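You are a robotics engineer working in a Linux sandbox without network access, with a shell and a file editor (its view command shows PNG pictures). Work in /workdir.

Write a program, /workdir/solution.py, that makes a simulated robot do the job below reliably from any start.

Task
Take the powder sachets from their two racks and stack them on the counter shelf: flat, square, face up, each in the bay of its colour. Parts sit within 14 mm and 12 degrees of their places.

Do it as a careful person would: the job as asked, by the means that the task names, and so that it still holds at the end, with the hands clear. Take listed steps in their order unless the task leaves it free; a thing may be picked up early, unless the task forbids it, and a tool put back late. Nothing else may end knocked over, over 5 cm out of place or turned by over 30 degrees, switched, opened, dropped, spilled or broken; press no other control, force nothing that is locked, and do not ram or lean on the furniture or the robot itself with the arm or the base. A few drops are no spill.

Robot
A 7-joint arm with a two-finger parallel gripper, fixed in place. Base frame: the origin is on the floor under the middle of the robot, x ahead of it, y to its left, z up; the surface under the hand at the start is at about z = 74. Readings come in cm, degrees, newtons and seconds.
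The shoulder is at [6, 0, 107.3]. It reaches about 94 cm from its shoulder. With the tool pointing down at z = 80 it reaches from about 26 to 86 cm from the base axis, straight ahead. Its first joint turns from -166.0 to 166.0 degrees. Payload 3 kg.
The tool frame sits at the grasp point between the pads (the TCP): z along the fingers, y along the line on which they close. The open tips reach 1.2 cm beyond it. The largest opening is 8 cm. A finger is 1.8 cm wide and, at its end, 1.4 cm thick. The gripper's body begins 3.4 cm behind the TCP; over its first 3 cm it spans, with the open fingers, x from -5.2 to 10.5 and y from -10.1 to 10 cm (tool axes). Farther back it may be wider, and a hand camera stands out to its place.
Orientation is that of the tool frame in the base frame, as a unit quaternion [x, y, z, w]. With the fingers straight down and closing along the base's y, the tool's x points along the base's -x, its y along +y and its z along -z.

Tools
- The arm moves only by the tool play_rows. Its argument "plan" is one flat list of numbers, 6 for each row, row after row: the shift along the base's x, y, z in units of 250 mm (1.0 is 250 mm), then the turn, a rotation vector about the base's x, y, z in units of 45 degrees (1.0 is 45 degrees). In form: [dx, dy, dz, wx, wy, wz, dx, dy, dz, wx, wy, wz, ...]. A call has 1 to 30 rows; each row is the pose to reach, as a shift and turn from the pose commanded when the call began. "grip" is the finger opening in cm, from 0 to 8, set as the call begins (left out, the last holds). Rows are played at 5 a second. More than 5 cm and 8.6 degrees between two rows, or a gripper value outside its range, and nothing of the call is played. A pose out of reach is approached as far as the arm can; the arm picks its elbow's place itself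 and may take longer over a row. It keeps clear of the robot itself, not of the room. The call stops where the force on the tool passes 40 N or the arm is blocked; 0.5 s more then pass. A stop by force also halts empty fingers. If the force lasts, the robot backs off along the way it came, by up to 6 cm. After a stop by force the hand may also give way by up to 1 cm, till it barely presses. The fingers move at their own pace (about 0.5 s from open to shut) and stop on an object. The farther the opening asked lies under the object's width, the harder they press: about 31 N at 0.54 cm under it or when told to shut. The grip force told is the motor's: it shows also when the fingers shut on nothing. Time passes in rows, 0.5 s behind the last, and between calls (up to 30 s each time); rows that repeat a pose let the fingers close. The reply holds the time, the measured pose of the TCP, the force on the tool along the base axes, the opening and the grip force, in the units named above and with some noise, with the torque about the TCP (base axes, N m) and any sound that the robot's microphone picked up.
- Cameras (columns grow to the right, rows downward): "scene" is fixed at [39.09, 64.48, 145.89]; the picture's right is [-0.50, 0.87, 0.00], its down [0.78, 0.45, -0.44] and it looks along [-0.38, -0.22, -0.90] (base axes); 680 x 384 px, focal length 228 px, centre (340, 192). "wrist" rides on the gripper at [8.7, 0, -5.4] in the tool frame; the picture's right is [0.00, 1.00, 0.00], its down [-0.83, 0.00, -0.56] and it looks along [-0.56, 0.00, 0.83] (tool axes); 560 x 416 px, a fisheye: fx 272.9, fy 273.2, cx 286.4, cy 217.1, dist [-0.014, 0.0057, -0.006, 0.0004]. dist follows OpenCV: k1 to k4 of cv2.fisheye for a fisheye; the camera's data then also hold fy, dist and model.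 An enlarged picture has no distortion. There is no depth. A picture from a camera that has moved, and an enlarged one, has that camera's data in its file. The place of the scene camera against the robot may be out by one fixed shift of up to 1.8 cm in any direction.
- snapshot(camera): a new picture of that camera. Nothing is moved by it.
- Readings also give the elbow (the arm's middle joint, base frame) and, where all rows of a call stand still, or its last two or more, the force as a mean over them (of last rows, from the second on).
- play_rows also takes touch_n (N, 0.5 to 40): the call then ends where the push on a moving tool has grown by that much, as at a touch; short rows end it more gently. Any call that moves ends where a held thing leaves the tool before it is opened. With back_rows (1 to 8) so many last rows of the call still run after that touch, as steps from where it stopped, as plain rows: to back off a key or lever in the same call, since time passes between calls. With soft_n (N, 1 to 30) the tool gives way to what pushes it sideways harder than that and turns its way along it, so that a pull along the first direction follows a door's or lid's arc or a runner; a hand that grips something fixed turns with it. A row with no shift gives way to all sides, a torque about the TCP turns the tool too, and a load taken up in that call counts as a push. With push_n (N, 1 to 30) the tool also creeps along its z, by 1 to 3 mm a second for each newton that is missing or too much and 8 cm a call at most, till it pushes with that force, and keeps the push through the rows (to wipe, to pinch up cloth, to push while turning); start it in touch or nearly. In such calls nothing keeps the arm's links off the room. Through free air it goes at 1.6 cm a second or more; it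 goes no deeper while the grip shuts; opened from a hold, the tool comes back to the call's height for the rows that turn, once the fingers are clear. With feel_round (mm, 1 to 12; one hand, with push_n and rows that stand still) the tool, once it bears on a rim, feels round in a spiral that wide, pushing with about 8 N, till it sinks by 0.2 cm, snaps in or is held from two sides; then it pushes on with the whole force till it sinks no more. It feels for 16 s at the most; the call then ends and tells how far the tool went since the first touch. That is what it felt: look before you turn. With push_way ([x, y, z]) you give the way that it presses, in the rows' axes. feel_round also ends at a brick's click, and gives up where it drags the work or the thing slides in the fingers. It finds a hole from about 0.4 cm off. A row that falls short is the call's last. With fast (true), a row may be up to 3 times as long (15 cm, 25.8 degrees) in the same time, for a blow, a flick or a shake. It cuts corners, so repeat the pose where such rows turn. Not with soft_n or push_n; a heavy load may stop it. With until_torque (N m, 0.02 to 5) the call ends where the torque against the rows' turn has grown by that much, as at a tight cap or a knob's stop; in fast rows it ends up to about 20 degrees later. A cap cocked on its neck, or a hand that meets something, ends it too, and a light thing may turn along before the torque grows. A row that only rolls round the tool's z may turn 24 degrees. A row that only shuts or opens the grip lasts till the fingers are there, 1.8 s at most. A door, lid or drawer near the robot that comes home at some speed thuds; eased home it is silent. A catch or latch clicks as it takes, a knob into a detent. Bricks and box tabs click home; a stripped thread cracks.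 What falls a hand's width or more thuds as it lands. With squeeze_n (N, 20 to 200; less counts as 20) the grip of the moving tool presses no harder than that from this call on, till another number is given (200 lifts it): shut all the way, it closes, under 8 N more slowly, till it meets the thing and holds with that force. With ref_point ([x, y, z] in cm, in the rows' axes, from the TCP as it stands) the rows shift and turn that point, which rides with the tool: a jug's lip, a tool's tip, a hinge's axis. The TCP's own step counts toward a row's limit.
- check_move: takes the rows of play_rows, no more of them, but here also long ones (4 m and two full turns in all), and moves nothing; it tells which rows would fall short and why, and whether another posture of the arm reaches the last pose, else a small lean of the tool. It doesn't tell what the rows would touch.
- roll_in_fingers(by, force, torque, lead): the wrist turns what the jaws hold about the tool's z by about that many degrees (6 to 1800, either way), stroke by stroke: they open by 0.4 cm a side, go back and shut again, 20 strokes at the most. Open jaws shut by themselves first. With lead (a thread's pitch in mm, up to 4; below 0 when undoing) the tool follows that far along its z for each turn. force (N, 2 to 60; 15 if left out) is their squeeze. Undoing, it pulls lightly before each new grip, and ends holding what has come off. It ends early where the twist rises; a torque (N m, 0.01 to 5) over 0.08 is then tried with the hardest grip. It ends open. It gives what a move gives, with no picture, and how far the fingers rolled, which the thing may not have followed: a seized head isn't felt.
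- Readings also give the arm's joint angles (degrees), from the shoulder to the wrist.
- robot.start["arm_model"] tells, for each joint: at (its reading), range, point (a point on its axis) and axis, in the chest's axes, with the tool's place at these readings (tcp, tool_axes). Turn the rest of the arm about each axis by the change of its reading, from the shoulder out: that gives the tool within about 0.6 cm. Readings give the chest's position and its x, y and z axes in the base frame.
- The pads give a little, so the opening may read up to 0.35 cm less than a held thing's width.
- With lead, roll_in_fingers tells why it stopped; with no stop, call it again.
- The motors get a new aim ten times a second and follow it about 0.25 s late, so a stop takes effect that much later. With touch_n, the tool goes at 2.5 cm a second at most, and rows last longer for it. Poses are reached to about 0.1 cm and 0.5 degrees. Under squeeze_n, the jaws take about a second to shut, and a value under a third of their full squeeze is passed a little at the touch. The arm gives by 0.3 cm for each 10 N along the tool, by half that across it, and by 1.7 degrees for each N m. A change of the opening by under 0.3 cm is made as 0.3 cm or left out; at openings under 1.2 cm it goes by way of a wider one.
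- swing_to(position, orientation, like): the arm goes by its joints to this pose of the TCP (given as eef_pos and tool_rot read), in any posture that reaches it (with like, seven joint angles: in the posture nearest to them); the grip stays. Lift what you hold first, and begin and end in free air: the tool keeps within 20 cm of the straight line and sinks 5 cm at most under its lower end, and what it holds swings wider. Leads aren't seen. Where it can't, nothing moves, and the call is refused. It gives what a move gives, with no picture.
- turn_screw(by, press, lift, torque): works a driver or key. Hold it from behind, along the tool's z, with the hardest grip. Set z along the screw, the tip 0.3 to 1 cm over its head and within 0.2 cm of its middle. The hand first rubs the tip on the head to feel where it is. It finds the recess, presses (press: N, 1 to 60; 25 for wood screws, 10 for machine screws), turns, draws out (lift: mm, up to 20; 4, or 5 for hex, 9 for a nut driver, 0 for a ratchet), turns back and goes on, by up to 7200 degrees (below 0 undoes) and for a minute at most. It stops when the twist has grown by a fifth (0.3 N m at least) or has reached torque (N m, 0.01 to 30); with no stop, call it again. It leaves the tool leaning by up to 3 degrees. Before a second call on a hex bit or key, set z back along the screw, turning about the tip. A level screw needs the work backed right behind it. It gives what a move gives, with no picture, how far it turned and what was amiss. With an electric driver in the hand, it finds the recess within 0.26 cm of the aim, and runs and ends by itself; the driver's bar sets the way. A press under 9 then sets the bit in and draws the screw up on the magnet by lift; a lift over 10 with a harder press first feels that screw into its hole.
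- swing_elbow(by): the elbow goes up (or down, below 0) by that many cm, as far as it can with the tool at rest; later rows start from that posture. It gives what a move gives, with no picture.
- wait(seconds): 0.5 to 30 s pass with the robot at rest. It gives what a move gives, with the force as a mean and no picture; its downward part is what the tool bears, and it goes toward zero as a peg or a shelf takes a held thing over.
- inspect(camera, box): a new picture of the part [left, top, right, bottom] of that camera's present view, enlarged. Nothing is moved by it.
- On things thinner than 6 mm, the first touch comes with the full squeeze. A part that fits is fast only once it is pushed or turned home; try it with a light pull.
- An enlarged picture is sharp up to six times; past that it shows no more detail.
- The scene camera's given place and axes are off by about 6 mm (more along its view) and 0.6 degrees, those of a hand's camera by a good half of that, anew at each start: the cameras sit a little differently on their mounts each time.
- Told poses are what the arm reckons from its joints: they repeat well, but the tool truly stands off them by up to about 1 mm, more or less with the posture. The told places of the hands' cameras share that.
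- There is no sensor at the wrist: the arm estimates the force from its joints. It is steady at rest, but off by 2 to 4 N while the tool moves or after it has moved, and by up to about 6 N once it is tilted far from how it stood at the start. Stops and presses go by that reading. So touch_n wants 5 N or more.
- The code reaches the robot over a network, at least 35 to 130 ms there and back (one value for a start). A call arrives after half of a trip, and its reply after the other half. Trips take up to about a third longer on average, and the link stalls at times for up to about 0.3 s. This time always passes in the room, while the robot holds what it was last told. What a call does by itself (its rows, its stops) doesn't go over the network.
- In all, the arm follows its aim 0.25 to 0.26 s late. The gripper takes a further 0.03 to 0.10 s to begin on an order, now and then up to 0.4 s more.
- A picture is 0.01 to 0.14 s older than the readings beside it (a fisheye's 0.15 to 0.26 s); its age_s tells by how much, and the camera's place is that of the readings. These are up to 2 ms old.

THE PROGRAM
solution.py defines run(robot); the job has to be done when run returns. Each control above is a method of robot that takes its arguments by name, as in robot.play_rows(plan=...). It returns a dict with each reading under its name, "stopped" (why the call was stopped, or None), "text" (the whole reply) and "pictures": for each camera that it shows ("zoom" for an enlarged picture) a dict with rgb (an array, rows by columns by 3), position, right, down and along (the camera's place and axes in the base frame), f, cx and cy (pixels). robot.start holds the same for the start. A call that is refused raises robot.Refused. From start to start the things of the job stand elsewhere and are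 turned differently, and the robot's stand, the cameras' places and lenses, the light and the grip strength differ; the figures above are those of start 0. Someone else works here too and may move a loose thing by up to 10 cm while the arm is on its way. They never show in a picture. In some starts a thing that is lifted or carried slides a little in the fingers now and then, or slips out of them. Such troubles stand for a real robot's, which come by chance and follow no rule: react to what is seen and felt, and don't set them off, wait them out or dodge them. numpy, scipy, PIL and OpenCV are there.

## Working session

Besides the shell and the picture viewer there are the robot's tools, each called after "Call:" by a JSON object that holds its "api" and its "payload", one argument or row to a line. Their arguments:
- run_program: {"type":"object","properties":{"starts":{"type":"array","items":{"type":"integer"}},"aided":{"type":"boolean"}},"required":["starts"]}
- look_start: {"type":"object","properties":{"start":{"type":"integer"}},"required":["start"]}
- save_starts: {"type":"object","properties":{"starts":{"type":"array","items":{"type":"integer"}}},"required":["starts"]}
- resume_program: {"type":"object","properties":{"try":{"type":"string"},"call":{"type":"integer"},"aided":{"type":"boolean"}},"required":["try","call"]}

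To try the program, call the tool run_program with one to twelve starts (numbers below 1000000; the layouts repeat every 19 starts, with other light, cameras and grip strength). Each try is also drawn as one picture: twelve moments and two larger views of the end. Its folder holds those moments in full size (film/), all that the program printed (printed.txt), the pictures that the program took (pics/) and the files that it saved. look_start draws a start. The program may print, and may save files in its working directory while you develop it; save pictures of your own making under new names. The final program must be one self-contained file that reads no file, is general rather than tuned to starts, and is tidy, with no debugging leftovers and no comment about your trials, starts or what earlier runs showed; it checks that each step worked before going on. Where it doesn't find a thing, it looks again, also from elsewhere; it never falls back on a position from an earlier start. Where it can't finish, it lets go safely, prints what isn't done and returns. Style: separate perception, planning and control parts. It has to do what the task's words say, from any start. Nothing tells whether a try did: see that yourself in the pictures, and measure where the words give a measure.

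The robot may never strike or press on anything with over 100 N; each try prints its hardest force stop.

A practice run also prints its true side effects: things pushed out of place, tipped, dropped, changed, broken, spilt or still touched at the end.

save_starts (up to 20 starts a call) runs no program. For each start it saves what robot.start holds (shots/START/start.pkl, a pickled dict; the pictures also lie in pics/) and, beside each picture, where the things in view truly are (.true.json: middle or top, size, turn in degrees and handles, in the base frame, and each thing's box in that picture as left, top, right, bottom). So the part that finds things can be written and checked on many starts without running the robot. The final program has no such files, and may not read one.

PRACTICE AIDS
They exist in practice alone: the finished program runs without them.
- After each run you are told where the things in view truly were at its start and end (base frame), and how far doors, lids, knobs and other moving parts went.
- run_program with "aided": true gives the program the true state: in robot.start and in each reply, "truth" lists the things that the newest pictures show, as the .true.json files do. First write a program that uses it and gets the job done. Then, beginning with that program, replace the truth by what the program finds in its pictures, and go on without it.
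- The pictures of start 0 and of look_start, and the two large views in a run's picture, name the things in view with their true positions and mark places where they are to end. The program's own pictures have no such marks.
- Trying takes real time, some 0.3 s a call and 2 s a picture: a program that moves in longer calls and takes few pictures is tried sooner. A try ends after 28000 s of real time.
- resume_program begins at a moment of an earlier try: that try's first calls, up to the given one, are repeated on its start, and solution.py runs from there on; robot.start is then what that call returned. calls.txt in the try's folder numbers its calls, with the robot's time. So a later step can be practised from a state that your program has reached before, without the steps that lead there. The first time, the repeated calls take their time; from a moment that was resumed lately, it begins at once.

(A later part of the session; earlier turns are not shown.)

```bash
cd /workdir; cat src/30_read* src/35_stray* 
```

```text
HUES = np.array([(0.693, 0.721), (0.668, -0.744), (-0.164, 0.986)])     # of COLOURS, as directions of chroma


def colour_votes(view, points):
    """For each colour, the share of the points that clearly have its hue."""
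    chroma = view.colours(points.reshape(-1, 3))[1]
    along = chroma @ HUES.T
    clear = along.max(1) > 0.35
    return np.bincount(along.argmax(1)[clear], minlength=len(COLOURS)) / max(len(chroma), 1)


def lettering(view, points, seen):
    """The contrast along rows of points 1 mm apart: high on the name band, low on a sachet's back."""
    brightness = view.read(view.log, view.project(points)).mean(-1)
    detail = brightness - uniform_filter1d(brightness, 21, axis=-1)
    return np.sqrt(np.mean(detail[seen] ** 2))


def read_bays(view, shelf):
    """The colour of each bay's label, or None unless all three are plain to see."""
    colours = []
    for bay in range(BAYS):
        label = grid([BAY_DEEP], shelf.bay_y(bay) + np.linspace(-0.8, 0.8, 15) * LABEL_HALF,
                     np.linspace(LABEL_LOW + 0.6, LABEL_HIGH - 0.6, 4))
        votes = colour_votes(view, Frame.on_table(shelf.pose).to_base(label))
        colours.append(COLOURS[votes.argmax()] if votes.max() > 0.6 else None)
    return colours if set(colours) == set(COLOURS) else None


def read_slot(view, rack, slot):
    """Votes for the colour of the sachet in the slot, and a vote (-1 to 1) for its facing."""
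    frame, x = Frame.on_table(rack.pose), rack.slot_x(slot)
    aside = frame.to_local(view.camera.origin)[0] - x
    top = grid([x], np.arange(-7.4, 7.5, 0.2), SACHET_TOP - np.arange(0, 0.35, 0.1))
    ends = grid([x], np.outer([-1, 1], np.arange(6.6, 7.6, 0.15)).ravel(), SACHET_TOP - np.arange(0.2, 2, 0.15))
    seams = frame.to_base(np.vstack([top.reshape(-1, 3), ends.reshape(-1, 3)]))
    votes = colour_votes(view, seams[view.sees(seams)])
    band = grid([x + 0.52 * np.sign(aside)], np.arange(-4.5, 4.5, 0.1), SACHET_TOP - np.arange(1.3, 2.8, 0.15))
    band = frame.to_base(band[0].swapaxes(0, 1))
    seen = view.sees(band, [rack])
    if abs(aside) < 5 or seen.mean() < 0.8:
        return votes, 0.0
    return votes, np.sign(aside) * np.clip((lettering(view, band, seen) - 0.085) / 0.03, -1, 1)


def read_slots(view, rack):
    return [read_slot(view, rack, slot) for slot in range(SLOTS)]


def judge_slots(readings):
    """What each slot holds, by the votes of several views; UNREAD where they don't make it plain."""
    sachets = []
    for slot in zip(*readings):
        votes, facing = (np.sum(column, 0) for column in zip(*slot))
        plain = abs(facing) > 0.8 and np.diff(np.sort(votes))[-1] > 0.65
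        sachets.append(Sachet(COLOURS[votes.argmax()], int(np.sign(facing))) if plain else UNREAD)
    return sachets


def slot_filled(view, rack, slot):
    """Whether a slot, seen from above, shows the print and folds of a sachet rather than bare wood."""
    frame = Frame.on_table(rack.pose)
    side = np.sign(frame.to_local(view.camera.origin)[1])
    strip = grid(rack.slot_x(slot) + np.arange(-0.7, 0.71, 0.1), side * np.arange(-2.5, 6.5, 0.1), [SACHET_TOP - 2])
    log = view.read(view.log, view.project(frame.to_base(strip[:, :, 0])))
    detail = np.sqrt(np.mean((log - uniform_filter1d(log, 31, axis=1)) ** 2, axis=(1, 2)))
    return detail.max() + np.sqrt(np.diff(log, axis=-1).var(1).sum(-1)).max() > 0.23


def pinched_right(view, colour):
    """Whether the fingers are on a seam of that colour, with the rack's side where it should be from there."""
    seam = view.tool.to_base(grid(np.arange(3.5, 7, 0.05), np.arange(-0.25, 0.26, 0.05), [-PINCH]))
    side = grid(BLOCK_HALF + np.array([-1.0, 1.0]), [-2, -1.75, -1.5, 1.5, 1.75, 2], [view.tool.origin[2] - RACK_TOP])
    wood, counter = np.linalg.norm(view.colours(view.tool.to_base(side[:, :, 0]))[1], axis=-1).mean(1)
    return colour_votes(view, seam)[COLOURS.index(colour)] > 0.08 and wood > counter + 0.1


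def match_band(views, shelf, bay, level):
    """How well, and at which pose in the bay, the colourless name band of a sachet lying on `level` fits."""
    cell, slack = 0.1, np.array([50, 30])
    halves = np.rint(np.array([LENGTH, WIDTH]) / 2 / cell)
    x, y = np.moveaxis(cell * grid(*(np.arange(-half, half + 1) for half in halves)), -1, 0)
    xs, ys = (cell * np.arange(-half, half + 1) for half in halves + slack)
    x = np.abs(x)
    band = (x < BAND_HALF) & (y > BAND_NEAR) & (y < BAND_FAR)
    ring = (x < BAND_HALF + 0.6) & (y > BAND_NEAR - 0.5) & (y < BAND_FAR + 0.4) & ~band
    weight = np.where(x > BAND_HALF - 0.6, 3.0, 1.0)
    pattern = weight * ring / weight[ring].sum() - weight * band / weight[band].sum()
    points = grid(xs, ys, [level + 0.75 * THICK])[:, :, 0]
    hue, found = HUES[COLOURS.index(shelf.colours[bay])], []
    for yaw in np.add.outer((0, 180), np.arange(-15, 15.1, 1.5)).ravel():
        in_bay = Frame.on_table(shelf.pose).to_base(Frame.on_table((0, shelf.bay_y(bay), yaw)).to_base(points))
        tint = np.mean([np.clip(4 * view.colours(in_bay)[1] @ hue - 0.8, 0, 1) for view in views], 0)
        score = cv2.matchTemplate(np.float32(tint), np.float32(pattern), cv2.TM_CCORR)
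        shift = cell * (np.array(np.unravel_index(score.argmax(), score.shape)) - slack)
        found.append((score.max(), np.append(turn(UP, yaw)[:2, :2] @ shift, yaw)))
    return max(found, key=lambda match: match[0])


def read_top(view, shelf, bay):
    """The pose in its bay of the top sachet, or None unless it has the bay's colour and lies flat and face up."""
    level = shelf.level(bay) - LAYER
    score, pose = match_band([view], shelf, bay, level)
    raised = match_band([view], shelf, bay, level + 2 * LAYER)[0]
    return pose if score > max(0.55, raised) else None


def stack_grown(views, shelf, bay):
    """Whether one more sachet than counted lies face up in a bay, by the parallax between opposite views."""
    counted, grown = (match_band(views, shelf, bay, shelf.level(bay) - k * LAYER)[0] for k in (1.4, 0.4))
    return grown > max(0.55, counted)


def read_jut(view, shelf, bay):
    """How far a sachet juts out of a bay's stack, as seen from over the lip; 0 if none is beyond the lip."""
    def reaches(way):
        line = grid([-LENGTH / 2 - way], shelf.bay_y(bay) + np.arange(-4, 4.1, 0.2), [shelf.level(bay) - LAYER])
        return colour_votes(view, Frame.on_table(shelf.pose).to_base(line))[COLOURS.index(shelf.colours[bay])] > 0.4

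    return max(takewhile(reaches, np.arange(1.5, 6.1, 0.5)), default=0.0)


def floor_bare(view, shelf, bay):
    floor = grid(np.arange(-7, 7.1, 0.5), shelf.bay_y(bay) + np.arange(-4.5, 4.6, 0.5), [SHELF_FLOOR])
    return colour_votes(view, Frame.on_table(shelf.pose).to_base(floor)).sum() < 0.04


FAINT, WEAK, LIKELY, PLAIN = 0.04, 0.1, 0.25, 0.8       # scores of a stray's fit


class Relief:
    """The heights at which the rays from an eye to the table's points first meet one of the things."""
    CELL, SPAN = 0.3, 48.0

    def __init__(self, eye, things):
        self.eye, self.corner = eye, eye[:2] - self.SPAN
        steps = np.arange(0, 2 * self.SPAN, self.CELL)
        self.table = grid(self.corner[0] + steps, self.corner[1] + steps, [TABLE])[:, :, 0]
        self.height = self.hit_height(solids_of(things))

    @staticmethod
    def from_above(spot, things):
        return Relief(np.append(spot[:2], 1e4), things)

    def hit_height(self, solids):
        return self.eye[2] + first_hit(self.eye, self.table, solids) * (TABLE - self.eye[2])

    def cells(self, points):
        rays = points - self.eye
        cast = self.eye[:2] + rays[..., :2] * (TABLE - self.eye[2]) / rays[..., 2:]
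        index = np.clip(np.rint((cast - self.corner) / self.CELL).astype(int), 0, len(self.table) - 1)
        return index[..., 0], index[..., 1]

    def drop_off(self, pose):
        """Take away the ground before the counter on which a shelf stands at this pose, but for the robot's stand."""
        before = Frame.on_table(pose).to_local(self.table)[..., 0] < BRINK
        bare = (np.abs(self.table[..., :2]) > STAND_HALF).any(-1) & (self.height < TABLE + 0.1)
        self.height[before & bare] = TABLE - WIDTH

    def clearance(self, points):
        return points[..., 2] - self.height[self.cells(points)]


class HueMap(Relief):
    """How strongly a view shows a colour's hue, and how far that is from what the known things would show."""

    def __init__(self, view, things, colour):
        super().__init__(view.camera.origin, things)
        along = view.colours(self.table)[1] @ HUES.T
        shown = np.clip(along.max(-1), 0, 1) * (along.argmax(-1) == COLOURS.index(colour))
        expected = np.zeros_like(shown)
        for thing in things:
            for solid, hue in thing.patches(colour):
                height = self.hit_height(Frame.on_table(thing.pose).place([solid]))
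                expected[height > np.maximum(self.height - 0.2, TABLE)] = hue
        self.shown = cv2.GaussianBlur(shown, (0, 0), 1.3)
        self.surprise = cv2.GaussianBlur((shown - expected) ** 2 - shown ** 2, (0, 0), 1.3)
        self.height[~view.sees(self.table)] = np.inf
        self.height[[0, -1]] = self.height[:, [0, -1]] = np.inf

    def gain(self, points, hues):
        """How much better the view is explained if the points have these hues."""
        cells = self.cells(points)
        visible = points[..., 2] > self.height[cells] - 0.3
        return visible * (self.surprise[cells] + hues * (2 * self.shown[cells] - hues))


def sachet_print():
    """Points all over a sachet, and the strength of its hue there on its face and on its back."""
    points = grid(np.arange(-7.5, 8) * LENGTH / 16, np.arange(-4.5, 5) * WIDTH / 10, [0.0]).reshape(-1, 3)
    x, y, _ = points.T

    def within(half_x, low_y, high_y):
        return np.clip(half_x - np.abs(x) + 0.5, 0, 1) * np.clip(np.minimum(y - low_y, high_y - y) + 0.5, 0, 1)

    face = 0.8 - 0.2 * within(BAND_HALF, -3.8, BAND_NEAR) - 0.8 * within(BAND_HALF, BAND_NEAR, BAND_FAR)
    return points, face, 0.8 - 0.52 * within(6.3, -3.2, 3.2)


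def explained(maps, relief, props, centres, axes):
    """How much of the views' colour a sachet explains in each of these poses.

    It is less where the sachet is inside something, floats, or stands above all the `props` near it.
    """
    local, face, back = sachet_print()
    points = centres[:, None] + local @ axes.swapaxes(1, 2)
    clearance = relief.clearance(points) - 0.4 * THICK * axes[:, 2:, 2] ** 8
    loft = centres[:, 2] - props[relief.cells(centres)]
    score = 1.2 * clearance.clip(-1, 0).mean(1) - 0.2 * ((clearance.min(1) - 1.5).clip(0) + (loft - 1.5).clip(0))
    for hue_map in maps:
        rays = hue_map.eye - centres
        distance = np.linalg.norm(rays, axis=1)
        facing = (rays * axes[:, :, 2]).sum(1) / distance
        area = (np.abs(facing) + 0.045) * (42.5 / distance) ** 2
        surface = points + (0.25 * THICK * np.sign(facing)[:, None] * axes[:, :, 2])[:, None]
        score += area * hue_map.gain(surface, np.where(facing[:, None] > 0, face, back)).mean(1)
    return score


def fit_stray(maps, relief):
    """The score and frame (z out of its face) of the sachet that best explains the maps, by a random search."""
    x, y, _ = relief.eye
    props = cv2.dilate(relief.height, cv2.getStructuringElement(cv2.MORPH_ELLIPSE, (37, 37)))
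    spots = grid(x + np.arange(-30, 31), y + np.arange(-30, 31), np.arange(TABLE + 0.7, 92)).reshape(-1, 3)
    gains = [np.mean([hue_map.gain(spots, hue) for hue_map in maps], 0) for hue in (0.28, 0.7)]
    chance = np.max(gains, 0).clip(1e-3) ** 2 * (relief.clearance(spots) < WIDTH)
    random = np.random.default_rng(0)
    centres = random.choice(spots, 4096, p=chance / chance.sum()) + random.normal(0, 1.5, (4096, 3))
    turns = Rotation.random(4096, random)
    flips = Rotation.from_rotvec(np.pi * np.vstack([np.eye(3), np.zeros((12, 3))]))
    scores = explained(maps, relief, props, centres, turns.as_matrix())
    for step, kept in zip(np.geomspace(2.0, 0.12, 36), np.geomspace(300, 2, 36).astype(int)):
        parents = np.argsort(-scores)[:kept].repeat(1500 // kept)
        noise = step * random.normal(size=(len(parents), 6)) * random.random((len(parents), 1))
        centres = centres[parents] + noise[:, :3]
        turns = Rotation.from_rotvec(noise[:, 3:] / 5) * turns[parents] * flips[random.integers(15, size=len(parents))]
        scores = explained(maps, relief, props, centres, turns.as_matrix()).reshape(kept, -1)
        scores = np.where(scores == scores.max(1, keepdims=True), scores, -9).ravel()
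    best = scores.argmax()
    return scores[best], Frame(centres[best], turns[best].as_matrix())
```

```bash
cd /workdir; cat src/40_plan*
```

```text
# =============================================================================
# Planning
# =============================================================================

REACH = 78.5                    # from the shoulder's axis, with the fingers down and the elbow still bent
NEAREST = 31.0                  # that the raised wrist comes to that axis
HOVER, SWING, PARK = 96.0, 99.5, 108.0          # heights of the tool: on straight ways, on swings, at the end
CARRY, ENTRY = 86.7, 88.4                       # of a carried sachet's lower edge: on its way, over its bay
LANE = 2.5                      # in the shelf's frame: where sachets are carried along it
SNUG_OPENING, PICK_OPENING, DRAG_OPENING, LAY_OPENING, WIDE_OPENING = 1.7, 2.3, 3.5, 4.2, 8.0
LEAN = 16.0                     # of a sachet as it is stood in its bay, to keep the fingers off the near divider
LOWEST = 83.6                   # of the leaning tool, to keep the palm off the far divider
FOOT, HEEL = 1.15, 0.85         # from the divider to the middle of its lower edge: as stood, and once let go
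SHORT_FOOT = 4.3                # from the back wall, so that a short edge is stood clear of the stack's bevel
SKEW = 35.0                     # at which a short edge enters its bay, to have room on both sides
HEAVES = (0, 7, 12, 18)                         # by which a finger may steepen a leaning stray
RISES = (0, 15, 30, 45, 55, 62)                 # out of a stray's plane, at which the fingers may come to it


def heading(degrees):
    return turn(UP, degrees)[:, 0]


def downward(point, yaw, tilt=0.0):
    """The tool at a point with its fingers down; its camera is on the side opposite to `yaw`."""
    return Frame(np.array(point, float), turn(UP, yaw) @ turn((0, 1, 0), tilt) @ np.diag([-1.0, 1.0, -1.0]))


def at_height(tool, height):
    return tool.shifted(UP * (height - tool.origin[2]))


def upright(frame):
    """The frame turned the shortest way till its z is vertical."""
    axis = np.cross(frame.axes[:, 2], UP * np.sign(frame.axes[2, 2]))
    return Frame(frame.origin, turn(axis / (np.linalg.norm(axis) + 1e-9), slope_of(frame)) @ frame.axes)


class Kinematics:
    """The arm's model, to choose postures with the elbow up."""

    def __init__(self, start):
        model = start["arm_model"]
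        self.rest = np.array(model["at"], float)
        self.low, self.high = np.array(model["range"], float).T + [[6.0], [-6.0]]
        self.points = np.array(model["point"], float) + start["chest position"]
        self.axes = np.array(model["axis"], float)
        self.axes /= np.linalg.norm(self.axes, axis=1, keepdims=True)
        self.tool = Frame(np.array(model["tcp"], float) + start["chest position"], np.array(model["tool_axes"]).T)
        self.shoulder = self.points[1] * (1, 1, 0)

    def forward(self, joints):
        """The tool's frame and the Jacobian (lengths in units of 30 cm) at these joint angles."""
        turns = Rotation.from_rotvec(self.axes * np.radians(joints - self.rest)[:, None]).as_matrix()
        link, points, axes = Frame(np.zeros(3), np.eye(3)), [], []
        for point, axis, rotation in zip(self.points, self.axes, turns):
            points.append(link.to_base(point))
            axes.append(link.axes @ axis)
            link = Frame(link.to_base(point - rotation @ point), link.axes @ rotation)
        tool = Frame(link.to_base(self.tool.origin), link.axes @ self.tool.axes)
        return tool, np.vstack([np.cross(axes, tool.origin - points).T / 30, np.transpose(axes)])

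    def posture(self, goal):
        """Joint angles that put the tool at the goal, or None."""
        away = goal.origin - self.shoulder
        bearing = np.degrees(np.arctan2(away[1], away[0]))
        yaw = np.degrees(np.arctan2(-goal.axes[0, 1], goal.axes[1, 1]))
        middle = (self.low[6] + self.high[6]) / 2
        natural = np.array([bearing, 20, 0, 110, 0, 50, middle + wrap(bearing - yaw - middle)])
        joints = np.clip(natural, self.low, self.high)
        for step in range(50):
            tool, jacobian = self.forward(joints)
            error = np.append((goal.origin - tool.origin) / 30, np.radians(tool.turn_to(goal)))
            free = np.ones(7, bool)
            for _ in range(2):
                part = jacobian * free
                inverse = part.T @ np.linalg.inv(part @ part.T + 1e-3 * np.eye(6))
                change = np.degrees(inverse @ error)
                if step < 20:
                    change += 0.3 * (np.eye(7) - inverse @ part) @ ((natural - joints) * free)
                free &= ~((joints <= self.low) & (change < 0) | (joints >= self.high) & (change > 0))
            joints = np.clip(joints + change * min(1, 20 / (np.abs(change).max() + 1e-9)), self.low, self.high)
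        return joints if np.linalg.norm(error) < 0.005 else None

    def within_reach(self, tool):
        """The raised tool's frame, moved in toward the shoulder or out from it as far as needed."""
        away, wrist = (tool.to_base([(0, 0, 0), (0, 0, -WRIST)]) - self.shoulder) * (1, 1, 0)
        shift = min(0, REACH - np.linalg.norm(away)) + max(0, NEAREST - np.linalg.norm(wrist))
        return tool.shifted(shift * away / np.linalg.norm(away))

    def overreach(self, rack, slot):
        """How far the rack has to slide along its row toward the robot for the slot to be in reach."""
        along, across, _ = Frame.on_table(rack.pose).to_local(self.shoulder)
        return rack.slot_x(slot) - along - np.sqrt(max(REACH ** 2 - across ** 2, 0))


def shelf_views(shelf):
    """Places from which to see the shelf: from its front first, then from its other sides."""
    frame, yaw = Frame.on_table(shelf.pose), shelf.pose[2]
    return [downward(frame.to_base((-3, 0, 104)), yaw, 8), downward(frame.to_base((0, 4, 102)), yaw - 90),
            downward(frame.to_base((0, -4, 102)), yaw + 90), downward(frame.to_base((0, 0, 97)), yaw + 180)]


def rack_views(shelf, side):
    """Places from which to see what stands beside the shelf."""
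    frame, yaw = Frame.on_table(shelf.pose), shelf.pose[2]
    return [downward(frame.to_base((x, side * y, z)), yaw + 90 * side)
            for x, y, z in ((0, 28, 101), (-6, 24, 104), (4, 32, 104))]


def over_slot(rack, slot, height):
    """The tool over a slot, ready to pinch, with its camera on the side of the shelf."""
    return downward(Frame.on_table(rack.pose).to_base((rack.slot_x(slot), 0, height)), rack.pose[2] + 90 * rack.side)


def over_bay(shelf, bay, height, yaw=0.0):
    return downward(Frame.on_table(shelf.pose).to_base((0, shelf.bay_y(bay), height)), shelf.pose[2] + yaw)


def views_round(spot, yaw):
    """Places from which to see a spot on or near the shelf from four sides."""
    return [at_height(downward(spot - 8 * heading(side), side), 103) for side in yaw + np.array([-90, 0, 90, 180])]


class Laying:
    """Places of the tool that stand a sachet by a wall of its bay and let it sink over, face up.

    Held by a long edge it stands by the right divider, or by the left one if the stack leaves a gap on the right;
    held by a short edge, by the back wall.  `bay` has its y the way it sinks.
    """

    def __init__(self, shelf, bay, hold):
        if hold.span == WIDTH:
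            yaw = 180 if shelf.tops[bay][1] > 0.2 else 0
            self.wall, self.foot, self.skew = BAY_WIDE, FOOT + hold.doubt / 2, 0
        else:
            yaw, self.wall, self.foot, self.skew = 90, BAY_DEEP, SHORT_FOOT, SKEW
        above = over_bay(shelf, bay, 0, yaw + (180 if hold.face > 0 else 0))
        self.hold, self.upright, self.level = hold, above.axes, shelf.level(bay)
        self.bay = Frame(above.to_base((-hold.offset, 0, 0)), turn(UP, shelf.pose[2] + yaw))

    def standing(self, lift=0.0):
        """The tool with the leaning sachet's lower edge `lift` above the stack; the higher, the wider of the wall."""
        sin, cos, reach = np.sin(np.radians(LEAN)), np.cos(np.radians(LEAN)), self.hold.span - self.hold.depth
        y = self.foot - self.wall + reach * sin + np.clip(0.2 * (lift - 0.5), 0, 0.6)
        z = max(self.level + THICK / 2 * sin + reach * cos + lift, LOWEST)
        skew = turn(UP, np.interp(lift, (0, 3.5), (0, self.skew)))
        return Frame(self.bay.to_base((0, y, z)), turn(self.bay.axes[:, 0], -LEAN) @ skew @ self.upright)

    def entry(self):
        return at_height(self.standing(WIDTH), ENTRY + self.hold.span - self.hold.depth)

    def propping(self, slope, opening):
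        """The upright tool as one finger bears the sachet's top edge, as low as the palm may go."""
        span = self.hold.span - THICK
        pad = HEEL - self.wall + span * np.cos(np.radians(slope)) + THICK / 2
        tip = max(self.level + span * np.sin(np.radians(slope)), BACK_TOP + 0.4 - PALM - TIP)
        return Frame(self.bay.to_base((0, pad - opening / 2, tip + TIP)), self.upright)

    def released(self):
        """The tool once its finger has left the sachet."""
        return self.propping(30, LAY_OPENING).shifted(0.5 * (self.bay.axes[:, 1] + UP))


def plan_carry(shelf, tool, entry):
    """The way to a bay, low over the rack and the row of bays: into the lane, then turning, then along it."""
    frame, turned = Frame.on_table(shelf.pose), upright(entry).axes
    (_, first, _), (_, last, height) = frame.to_local([tool.origin, entry.origin])
    inside = np.clip(first, -BAY_PITCH, BAY_PITCH)
    legs = ((first + np.clip(inside - first, -3, 3), tool.axes), (inside, turned), (last, turned))
    return [Frame(frame.to_base((LANE, y, height + CARRY - ENTRY)), axes) for y, axes in legs] + [entry]


def needs_nudge(pose):
    """Whether a sachet at this pose in its bay is askew, or too far toward the front, where no wall holds it."""
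    return pose[0] < -0.75 or abs(wrap(2 * pose[2]) / 2) > 7


def on_its_stack(shelf, bay, stray):
    """Whether a stray lies face up on the bay's stack, a nudge at most from its place."""
    x, y, z = Frame.on_table(shelf.pose).to_local(stray.origin)
    placed = abs(x) < 2.8 and abs(y - shelf.bay_y(bay)) < 2.5 and abs(z - shelf.level(bay)) < 2.3
    square = angle_of(abs(stray.axes[:, 0] @ heading(shelf.pose[2]))) < 15
    return placed and square and slope_of(stray) < 12 and stray.axes[2, 2] > 0


def settled(stray, relief):
    """A stray that is seen to lie nearly level on something, laid exactly so."""
    level = upright(stray)
    gap = np.percentile(relief.clearance(level.to_base(sachet_print()[0])), 15) - THICK / 2
    return level.shifted(-gap * UP) if slope_of(stray) < 9 and abs(gap) < 0.6 else stray


def in_slot(rack, stray, colour):
    """The empty slot into which a stray has dropped and how it stands there, or None."""
    frame = Frame.on_table(rack.pose)
    (x, y, z), facing = frame.to_local(stray.origin), frame.axes[:, 0] @ stray.axes[:, 2]
    slot = int(np.clip(np.rint(x / PITCH + (SLOTS - 1) / 2), 0, SLOTS - 1))
    sunk = abs(x - rack.slot_x(slot)) < 1.2 and abs(y) < 4.5 and z < RACK_TOP + 1.0 and abs(stray.axes[2, 0]) < 0.2
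    if sunk and abs(facing) > 0.95 and not rack.slots[slot]:
        return slot, Sachet(colour, int(np.sign(facing)), y)
    return None


def finger_points(opening):
    """Points all over the room that the fingers take as they shut from this opening, in the tool frame."""
    points = grid(FINGER_HALF * np.arange(-1, 1.1, 0.5), np.linspace(-1, 1, 27), np.arange(-PALM, TIP + 0.1, 0.46))
    x, share, z = points.reshape(-1, 3).T
    return np.c_[x, share * (opening / 2 + FINGER_THICK + 0.9 * (z < -0.7)), z]


def body_points():
    """Points all over the palm, the camera and the wrist, in the tool frame."""
    parts = [grid(np.linspace(-3.2, 3.2, 15), np.linspace(-10.1, 10.1, 43), (-PALM, -5, -7, -10)),
             grid(np.linspace(-5.2, 11.3, 35), np.linspace(-1.8, 1.8, 9), (-5.7, -8, -10.7)),
             grid(np.linspace(-6, 6, 9), np.linspace(-6, 6, 9), (-12, -18, -24, -30))]
    return np.vstack([part.reshape(-1, 3) for part in parts])


def backed_off(tool, distance=5.0):
    return tool.shifted(-distance * tool.axes[:, 2])


def way_in(place, kinematics):
    """How the fingers come to a place among the things: from above, and the last part along themselves."""
    return kinematics.within_reach(at_height(backed_off(place), SWING)), backed_off(place)


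def has_room(places, points, relief):
    return all(relief.clearance(place.to_base(points)).min() > 0.2 for place in places)


def passable(places, points, relief, kinematics):
    """Whether the hand has room, and the arm postures, on the way in to the places and through them."""
    if not has_room(places, points, relief):
        return False
    above, before = way_in(places[0], kinematics)
    lead_in = [*(above.toward(before, share) for share in (0, 0.4, 0.7, 0.85)),
               *(before.toward(places[0], share) for share in (0, 0.5, 0.75))]
    if not has_room(lead_in, points, relief):
        return False
    places = lead_in + places
    postures = np.array(list(takewhile(lambda posture: posture is not None, map(kinematics.posture, places))))
    return len(postures) == len(places) and np.abs(np.diff(postures, axis=0)).max() < 150


def plan_nudge(shelf, bay, layers, jut, relief, kinematics):
    """The opening, the tool before the front edges of a stack's top layers, and where it has pushed them home; or None.

    Spread fingers square a sachet too; they are shut and turned if the palm has to keep inside the bay.
    """
    forward, left, _ = turn(UP, shelf.pose[2]).T
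    hands = (LAY_OPENING, FINGER_HALF, 0.0), (0.0, FINGER_THICK, np.copysign(90, shelf.bay_y(bay)))
    for layer, (opening, lead, yaw), lean in product(range(layers, 0, -1), hands, (0, 5, 10, 15)):
        over = over_bay(shelf, bay, max(shelf.level(bay) - layer * LAYER, LIP_TOP) + 0.4 + TIP, yaw)
        home = Frame(over.origin - (LENGTH / 2 + lead) * forward, turn(left, lean) @ over.axes)
        before = home.shifted(-(jut + 1.5) * forward)
        if passable([before, home], body_points(), relief, kinematics):
            return opening, before, home
    return None


@dataclass
class Pinch:
    """A way to take up a stray by an edge; if the fingers shut on it at a slant, it turns into line as it is lifted."""
    hold: Hold
    place: Frame
    opening: float
    cost: float


def pinches(stray):
    """Ways to take a stray by one of its edges, whether there is room for them or not.

    The top edge of a leaning one may be met with a fingertip only: as the fingers shut, they heave it up between them.
    """
    normal = stray.axes[:, 2] * np.sign(stray.axes[2, 2])
    for (axis, span, edge), sign, heave, rise in product(((0, LENGTH, WIDTH), (1, WIDTH, LENGTH)), BOTH, HEAVES, RISES):
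        out = sign * stray.axes[:, axis]
        along = np.cross(out, normal)
        inward, upper = -turn(along, heave + rise) @ out, turn(along, heave + rise) @ normal
        if inward[2] > -0.6 or upper[2] < -0.1 or heave and out[2] < 0.45:
            continue
        heaved = span * (turn(along, heave) @ out - out)
        offsets = np.linspace(-1, 1, 9) * (edge / 2 - 1.2)
        for depth, slack, side, offset in product((PINCH, 1.2, 0.3), (4.0, 2.5), BOTH, offsets):
            slant = (depth + TIP) * np.tan(np.radians(rise))
            opening = slant + slack + 2 * heaved @ upper
            if opening > WIDE_OPENING + 1 or depth + TIP + heaved @ inward < (1.6 if rise > 40 else 0.5):
                continue
            axes = np.c_[side * np.cross(upper, inward), side * upper, inward]
            place = stray.origin + span / 2 * out + heaved - offset * axes[:, 0] + depth * inward + slant / 2 * upper
            hold = Hold(np.sign(stray.axes[:, 2] @ normal) * side, span, depth, offset, doubt=1.0)
            way_cost = (rise + 4 * heave) / 20 + 4 * (1 + inward[2]) + 5 / slack
            hold_cost = abs(offset) / 2 + 2 / (depth + 0.2) + span / 6
            yield Pinch(hold, Frame(place, axes), min(opening, WIDE_OPENING), way_cost + hold_cost)


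def plan_pinch(stray, relief, kinematics, tried=()):
    """The surest way to take up a stray by an edge that stands free, apart from the places tried; or None."""
    body = body_points()
    for pinch in sorted(pinches(stray), key=lambda pinch: pinch.cost):
        fresh = all(np.linalg.norm(pinch.place.origin - place.origin) > 1.0 for place in tried)
        if fresh and passable([pinch.place], np.vstack([finger_points(pinch.opening), body]), relief, kinematics):
            return pinch
    return None


def borne(stray, relief):
    """Whether a stray rests on something all round its middle."""
    points = stray.to_base(sachet_print()[0])
    props = np.float32(points[relief.clearance(points) < THICK / 2 + 0.6, :2])
    return len(props) > 2 and cv2.pointPolygonTest(cv2.convexHull(props), tuple(stray.origin[:2]), True) > 1.2


def overhangs(stray, relief):
    """Whether there is room for a finger under a part of a stray's rim."""
    points = sachet_print()[0]
    rim = points[(np.abs(points[:, :2]) > (LENGTH / 2 - 2, WIDTH / 2 - 2)).any(1)]
    return (relief.clearance(stray.to_base(rim)) > 3.3).sum() >= 16


def drags(stray, relief, yaw):
    """Frames to which a stray can be slid over what bears it, so that it overhangs; by rising effort, given too."""
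    points = sachet_print()[0]
    least = np.minimum(relief.clearance(stray.to_base(points)).min(), 0) - 0.3
    moves = product(np.arange(1.5, 21.0, 1.5), np.arange(0, 360, 22.5), (0, -12, 12, -25, 25, -45, 45))
    for effort, distance, bearing, twist in sorted((move[0] + abs(move[2]) / 8, *move) for move in moves):
        goal = Frame(stray.origin + distance * heading(yaw + bearing), turn(UP, twist) @ stray.axes)
        if abs(twist) < 5 * distance and overhangs(goal, relief) and borne(goal, relief):
            passed = [stray.toward(goal, share) for share in np.linspace(0, 1, int(distance) + 2)]
            if all(relief.clearance(frame.to_base(points)).min() > least for frame in passed):
                yield effort, goal


def plan_drag(stray, relief, kinematics, yaw):
    """Places of the tool that drag a flat stray by its top to where it can best be pinched; or None."""
    hand = np.vstack([finger_points(DRAG_OPENING), body_points()])
    inward = np.diag([1.0, -1.0, -1.0]) if stray.axes[2, 2] > 0 else np.eye(3)
    presses = [Frame(np.array([x, 0, 0]) - (THICK / 2 + TIP) * inward[:, 2], turn(UP, facing) @ inward)
               for x in (0, -1.8, 1.8, -2.5, 2.5) for facing in (90, -90, 0, 180)]
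    best, least, enough = None, np.inf, np.inf
    for effort, goal in islice(drags(stray, relief, yaw), 60 if slope_of(stray) < 25 else 0):
        if effort > enough:
            break
        passed = [stray.toward(goal, share) for share in (0, 0.5, 1)]
        paths = ([Frame(frame.to_base(press.origin), frame.axes @ press.axes) for frame in passed] for press in presses)
        path = next((path for path in paths if passable(path, hand, relief, kinematics)), None)
        pinch = path and plan_pinch(goal, relief, kinematics)
        if pinch and pinch.cost + effort / 3 < least:
            best, least, enough = path, pinch.cost + effort / 3, min(enough, effort + 2.5)
    return best
```

```bash
cd /workdir; cat src/50_control*; sed -n 1,230p src/60_job.py
```

```text
# =============================================================================
# Control
# =============================================================================

class Setback(Exception):
    """A step did not work."""


class Lost(Exception):
    """A fallen sachet could not be brought onto its stack."""


class Arm:
    """Moves of the tool to frames in the base, and pictures of its camera."""

    def __init__(self, robot):
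        self.robot, self.state = robot, robot.start
        self.kinematics = Kinematics(robot.start)
        self.mount = np.zeros(6)
        self.settled = False    # whether a picture, which is a little old, would show the tool where it is

    @property
    def tool(self):
        return Frame(np.array(self.state["eef_pos"], float), Rotation.from_quat(self.state["tool_rot"]).as_matrix())

    @property
    def gap(self):
        return self.state["finger_gap"]

    def holds(self):
        return 0.15 < self.gap < 1.25 * THICK and self.state["grip_force"] > 8

    def swing(self, goal):
        """Rise into free air and go to the goal; False if there is no way or the move was stopped."""
        posture = self.kinematics.posture(goal)
        if posture is None or not self.rise(HOVER - 1):
            return False
        try:
            self.state = self.robot.swing_to(position=goal.origin.tolist(), like=posture.tolist(),
                                             orientation=Rotation.from_matrix(goal.axes).as_quat().tolist())
        except self.robot.Refused:
            return False
        self.settled = False
        return not self.state["stopped"]

    def move(self, *goals, step=3.0, spin=None, rest=0, **options):
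        """Go straight through the goals at `step` cm and `spin` degrees a row, then rest; False if it fell short."""
        path, spin = [self.tool], spin or min(8.0, 4 * step)
        for goal in goals:
            last = path[-1]
            shift, angle = np.linalg.norm([goal.origin - last.origin, last.turn_to(goal)], axis=1)
            count = int(max(shift / step, angle / spin)) + 1
            path += [last.toward(goal, (k + 1) / count) for k in range(count)]
        path += [path[-1]] * rest
        for first in range(0, len(path) - 1, 30):
            begin = path[first]
            rows = [np.append((frame.origin - begin.origin) / 25, begin.turn_to(frame) / 45)
                    for frame in path[first + 1:first + 31]]
            try:
                self.state = self.robot.play_rows(plan=np.concatenate(rows).tolist(), **options)
            except self.robot.Refused:
                return False
            self.settled = rest > 0 and not self.state["stopped"]
            if self.state["stopped"]:
                return False
        return np.linalg.norm(self.tool.origin - path[-1].origin) < 0.5

    def carry(self, first, turned, *onward):
        """Go through these places; from the first to the second, turn the way that the wrist's range allows."""
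        posture = self.kinematics.posture(turned)
        if posture is None:
            return False
        midway = self.kinematics.forward((posture + self.state["joint angles"]) / 2)[0]
        halfway = first.toward(turned, 0.5)
        if halfway.axes[:, 0] @ midway.axes[:, 0] < 0:
            halfway = Frame(halfway.origin, turn(UP, 180) @ halfway.axes)
        return self.move(first, halfway, turned, *onward, step=5.0, spin=20.0, rest=1, fast=True)

    def rise(self, height, step=3.0):
        low = self.tool.origin[2] < height - 0.3
        return not low or self.move(self.kinematics.within_reach(at_height(self.tool, height)), step=step)

    def grip(self, opening, **options):
        self.move(rest=4, grip=opening, **options)

    def look(self):
        if not self.settled:
            self.move(rest=1)
        picture = self.robot.snapshot(camera="wrist")["pictures"]["wrist"]
        return View(picture, self.tool, hand_solids(self.gap), self.mount)

    def views_from(self, places):
        """A view from each of the places that the arm gets to, or from as near as it reaches."""
        for place in places:
            if self.swing(self.kinematics.within_reach(place)):
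                yield self.look()


# =============================================================================
# The job
# =============================================================================

ATTEMPTS = 6        # at each step
NUDGES = 2          # at a sachet that is out of its place
RESCUES = 12        # looks for a fallen sachet
ROUNDS = 2          # through all the sachets


class Survey:
    """Takes the camera round, and keeps the poses and contents of the shelf and the racks."""

    def __init__(self, arm):
        self.arm, self.shelf, self.racks = arm, None, []

    def others(self, thing):
        return [other for other in (self.shelf, *self.racks) if other is not thing]

    def find_shelf(self):
        """Find the shelf, read its labels and calibrate the camera on it."""
        shoulder = self.arm.kinematics.shoulder
        for height in (108, 115):
            for bearing in (25, 0, 50, -25, -50):
                for view in self.arm.views_from([downward(shoulder + 38 * heading(bearing) + height * UP, bearing)]):
                    ahead = Shelf(np.append((shoulder + 55 * heading(bearing))[:2], bearing))
                    support, pose = search(view, ahead, (), 35.0, 60.0)
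                    if support > 0.25 and self.examine(Shelf(pose)):
                        return
        raise Setback("the shelf was not found")

    def examine(self, shelf):
        views = list(self.arm.views_from(shelf_views(shelf)))
        if len(views) < 3:
            return False
        shelf.pose = search(views[0], shelf, (), 12.0, 20.0)[1]
        mount, support = calibrate(views, shelf)
        shelf.colours = read_bays(views[0], shelf)
        if support < SURE or not shelf.colours:
            return False
        self.shelf, self.arm.mount = shelf, mount
        return True

    def find_rack(self, side):
        """Find the rack on one side of the shelf, and read it."""
        beside = np.append(Frame.on_table(self.shelf.pose).to_base((2, side * 33, 0))[:2], self.shelf.pose[2])
        rack = Rack(beside, side)
        for radius in (14.0, 24.0):
            for view in self.arm.views_from(rack_views(self.shelf, side)):
                support, pose = search(view, rack, self.others(rack), radius, 35.0)
                if support > SURE:
                    rack.pose = pose
                    self.racks.append(rack)
                    return self.read_rack(rack, [read_slots(view, rack)])
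        raise Setback(f"{rack} was not found")

    def row_views(self, rack, slots):
        """Views of the rack from over these slots, or from over the last place of its row that is in reach."""
        for slot in slots:
            slot -= max(self.arm.kinematics.overreach(rack, slot), 0) / PITCH
            for view in self.arm.views_from([over_slot(rack, slot, HOVER)]):
                if self.update(view, rack):
                    yield view

    def read_rack(self, rack, readings):
        """Add readings from along the rack's row until each unread slot's colour and facing are plain."""
        for view in self.row_views(rack, (0.5, 5.5, 2.5, 7, 4, 1.5)):
            readings.append(read_slots(view, rack))
            if len(readings) > 2:
                rack.slots = [new if old is UNREAD else old for old, new in zip(rack.slots, judge_slots(readings))]
            if UNREAD not in rack.slots:
                return

    def recount(self, rack):
        """Look into the slots again, for sachets that are gone from theirs or have dropped into another."""
        for view in self.row_views(rack, (7, 4, 1)):
            under = Frame.on_table(rack.pose).to_local(view.tool.origin)[0]
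            for slot, sachet in enumerate(rack.slots):
                if abs(rack.slot_x(slot) - under) < 1.15 * PITCH:
                    rack.slots[slot] = (sachet or UNREAD) if slot_filled(view, rack, slot) else None
        if UNREAD in rack.slots:
            self.read_rack(rack, [])

    def update(self, view, thing):
        pose = track(view, thing, self.others(thing))
        if pose is not None:
            thing.pose = pose
        return pose is not None

    def confirm(self, thing):
        """A view that shows the thing still standing where it stood: from here, or else from elsewhere."""
        before = thing.pose
        lookouts = shelf_views(thing)[:3] if thing is self.shelf else rack_views(self.shelf, thing.side)
        views = chain([self.arm.look()], self.arm.views_from(lookouts))
        view = next((view for view in views if self.update(view, thing)), None)
        if view is None or apart(before, thing.pose):
            raise Setback(f"{thing} was not {'where expected' if view else 'to be seen'}")
        return view

    def approach(self, thing, place):
        if not self.arm.swing(place):
            raise Setback(f"the hand did not get to {thing}")
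        view = self.confirm(thing)
        if np.linalg.norm(view.tool.origin - place.origin) > 1.0:
            raise Setback(f"{thing} was not plain to see from close by")
        return view

    def things(self):
        return [self.shelf, *self.racks, *Beyond.all_round(self.shelf, self.racks)]

    def relief_round(self, spot):
        relief = Relief.from_above(spot, self.things())
        relief.drop_off(self.shelf.pose)
        return relief

    def find_stray(self, colour, spot):
        """The score and frame of a sachet of that colour that may lie about near the spot; closes in on it."""
        maps, solid = [], [replace(self.shelf, margin=-1.1), *self.racks]
        for closer in range(3):
            views = self.arm.views_from(views_round(spot, self.shelf.pose[2] + 45 * (closer % 2)))
            maps += [HueMap(view, self.things(), colour) for view in views]
            if len(maps) < 2:
                return 0.0, None
            score, stray = fit_stray(maps, Relief.from_above(spot, solid))
            if score < FAINT or np.hypot(*(stray.origin - spot)[:2]) < 7 and (closer or score > PLAIN):
                break
            spot = stray.origin
        return score, stray

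    def seek(self, bay, spot):
        """The frame of the sachet that is missing from a bay: near the spot, or else anywhere round the shelf."""
        best, found = WEAK, None
        for spot in (spot, *Frame.on_table(self.shelf.pose).to_base([(2, 27, 0), (2, -27, 0), (-6, 0, 0)])):
            score, stray = self.find_stray(self.shelf.colours[bay], spot)
            if score > best and not on_its_stack(self.shelf, bay, stray):
                best, found = score, stray
            if best > LIKELY:
                break
        if found is None:
            raise Lost("it fell and was not found again")
        return found

    def stack_grown(self, bay):
        """Whether one more sachet than counted lies on a stack; notes how the top one lies."""
        places = [over_bay(self.shelf, bay, SWING + 2, yaw) for yaw in (0, 180)]
        views = [view for view in self.arm.views_from(places) if self.update(view, self.shelf)]
        if len(views) < 2:
            return False
        score, pose = match_band(views, self.shelf, bay, self.shelf.level(bay) - LAYER)
        if score > 0.45:
            self.shelf.tops[bay] = pose
        return stack_grown(views, self.shelf, bay)


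class Job:
    """Moves the sachets one by one, and notes what it could not do."""

    def __init__(self, robot):
        self.arm = Arm(robot)
        self.survey = Survey(self.arm)
        self.setbacks = {}      # the last one of each task that is still open
        self.closed = set()     # bays on which nothing more may be laid

    @property
    def shelf(self):
        return self.survey.shelf

    def attempt(self, step, recover, *arguments):
        """Repeat a step until it works, recovering after each setback."""
        for left in reversed(range(ATTEMPTS)):
            try:
                return step(*arguments)
            except Setback:
                recover()
                if not left:
                    raise

    def let_go(self):
        """Open the fingers, if they are shut, and take them straight up."""
        if self.arm.gap < PICK_OPENING - 0.3:
            self.arm.grip(PICK_OPENING)
        self.arm.rise(HOVER, step=1.5)

    def lift_clear(self):
        """Take the held sachet back up to where it can be carried."""
        self.arm.rise(HOVER, step=1.5)

    def reach_down(self, place, opening):
        """Bring the fingers to a place among the things; False if they touched something on the last part."""
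        above, before = way_in(place, self.arm.kinematics)
        if not self.arm.swing(above) or not self.arm.move(before, step=0.5, touch_n=10, grip=opening):
            raise Setback("the hand did not get to it")
        return self.arm.move(place, step=0.3, touch_n=6)

    # ---- at the racks

    def pinch(self, rack, slot):
        """Shut the fingers on the top edge of the sachet in a slot."""
        arm = self.arm
        view = self.survey.approach(rack, over_slot(rack, slot, HOVER))
        if not slot_filled(view, rack, slot):
            raise Setback("its slot is empty")
        arm.move(over_slot(rack, slot, SACHET_TOP + 6), grip=PICK_OPENING)
        if not arm.move(over_slot(rack, slot, SACHET_TOP - 0.8), step=0.5, touch_n=8):
            raise Setback("the fingers met something on their way down")
        # Their thick roots pass between the neighbours only once the fingers are nearly shut.
        arm.move(arm.tool, arm.tool, over_slot(rack, slot, SACHET_TOP - PINCH), step=0.25, touch_n=8, grip=SNUG_OPENING)
        arm.grip(0)
        if not arm.holds() or not pinched_right(arm.look(), rack.slots[slot].colour):
            raise Setback("the fingers missed it")

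    def slide(self, rack, distance):
        """Draw the rack in along its row by the pinched sachet, or push it back."""
        before, row = self.arm.tool, heading(rack.pose[2])
        slid = self.arm.move(before.shifted(-distance * row), step=0.5, touch_n=15)
        drawn = (before.origin - self.arm.tool.origin) @ row
        rack.pose, rack.drawn = rack.pose - drawn * row, rack.drawn + drawn
        if not slid:
            raise Setback(f"{rack} did not slide")

    def take(self, rack, slot):
        """Lift a sachet out; gives the hold on it, or None if it slipped and did not fall back into its slot.

        A rack is drawn in while some of its sachets are out of reach, and pushed back once none are.
        """
        arm, filled = self.arm, rack.known()
        if arm.kinematics.overreach(rack, slot) > 0.5:
            self.pinch(rack, filled[0])
            self.slide(rack, arm.kinematics.overreach(rack, filled[-1]))
            self.let_go()
```

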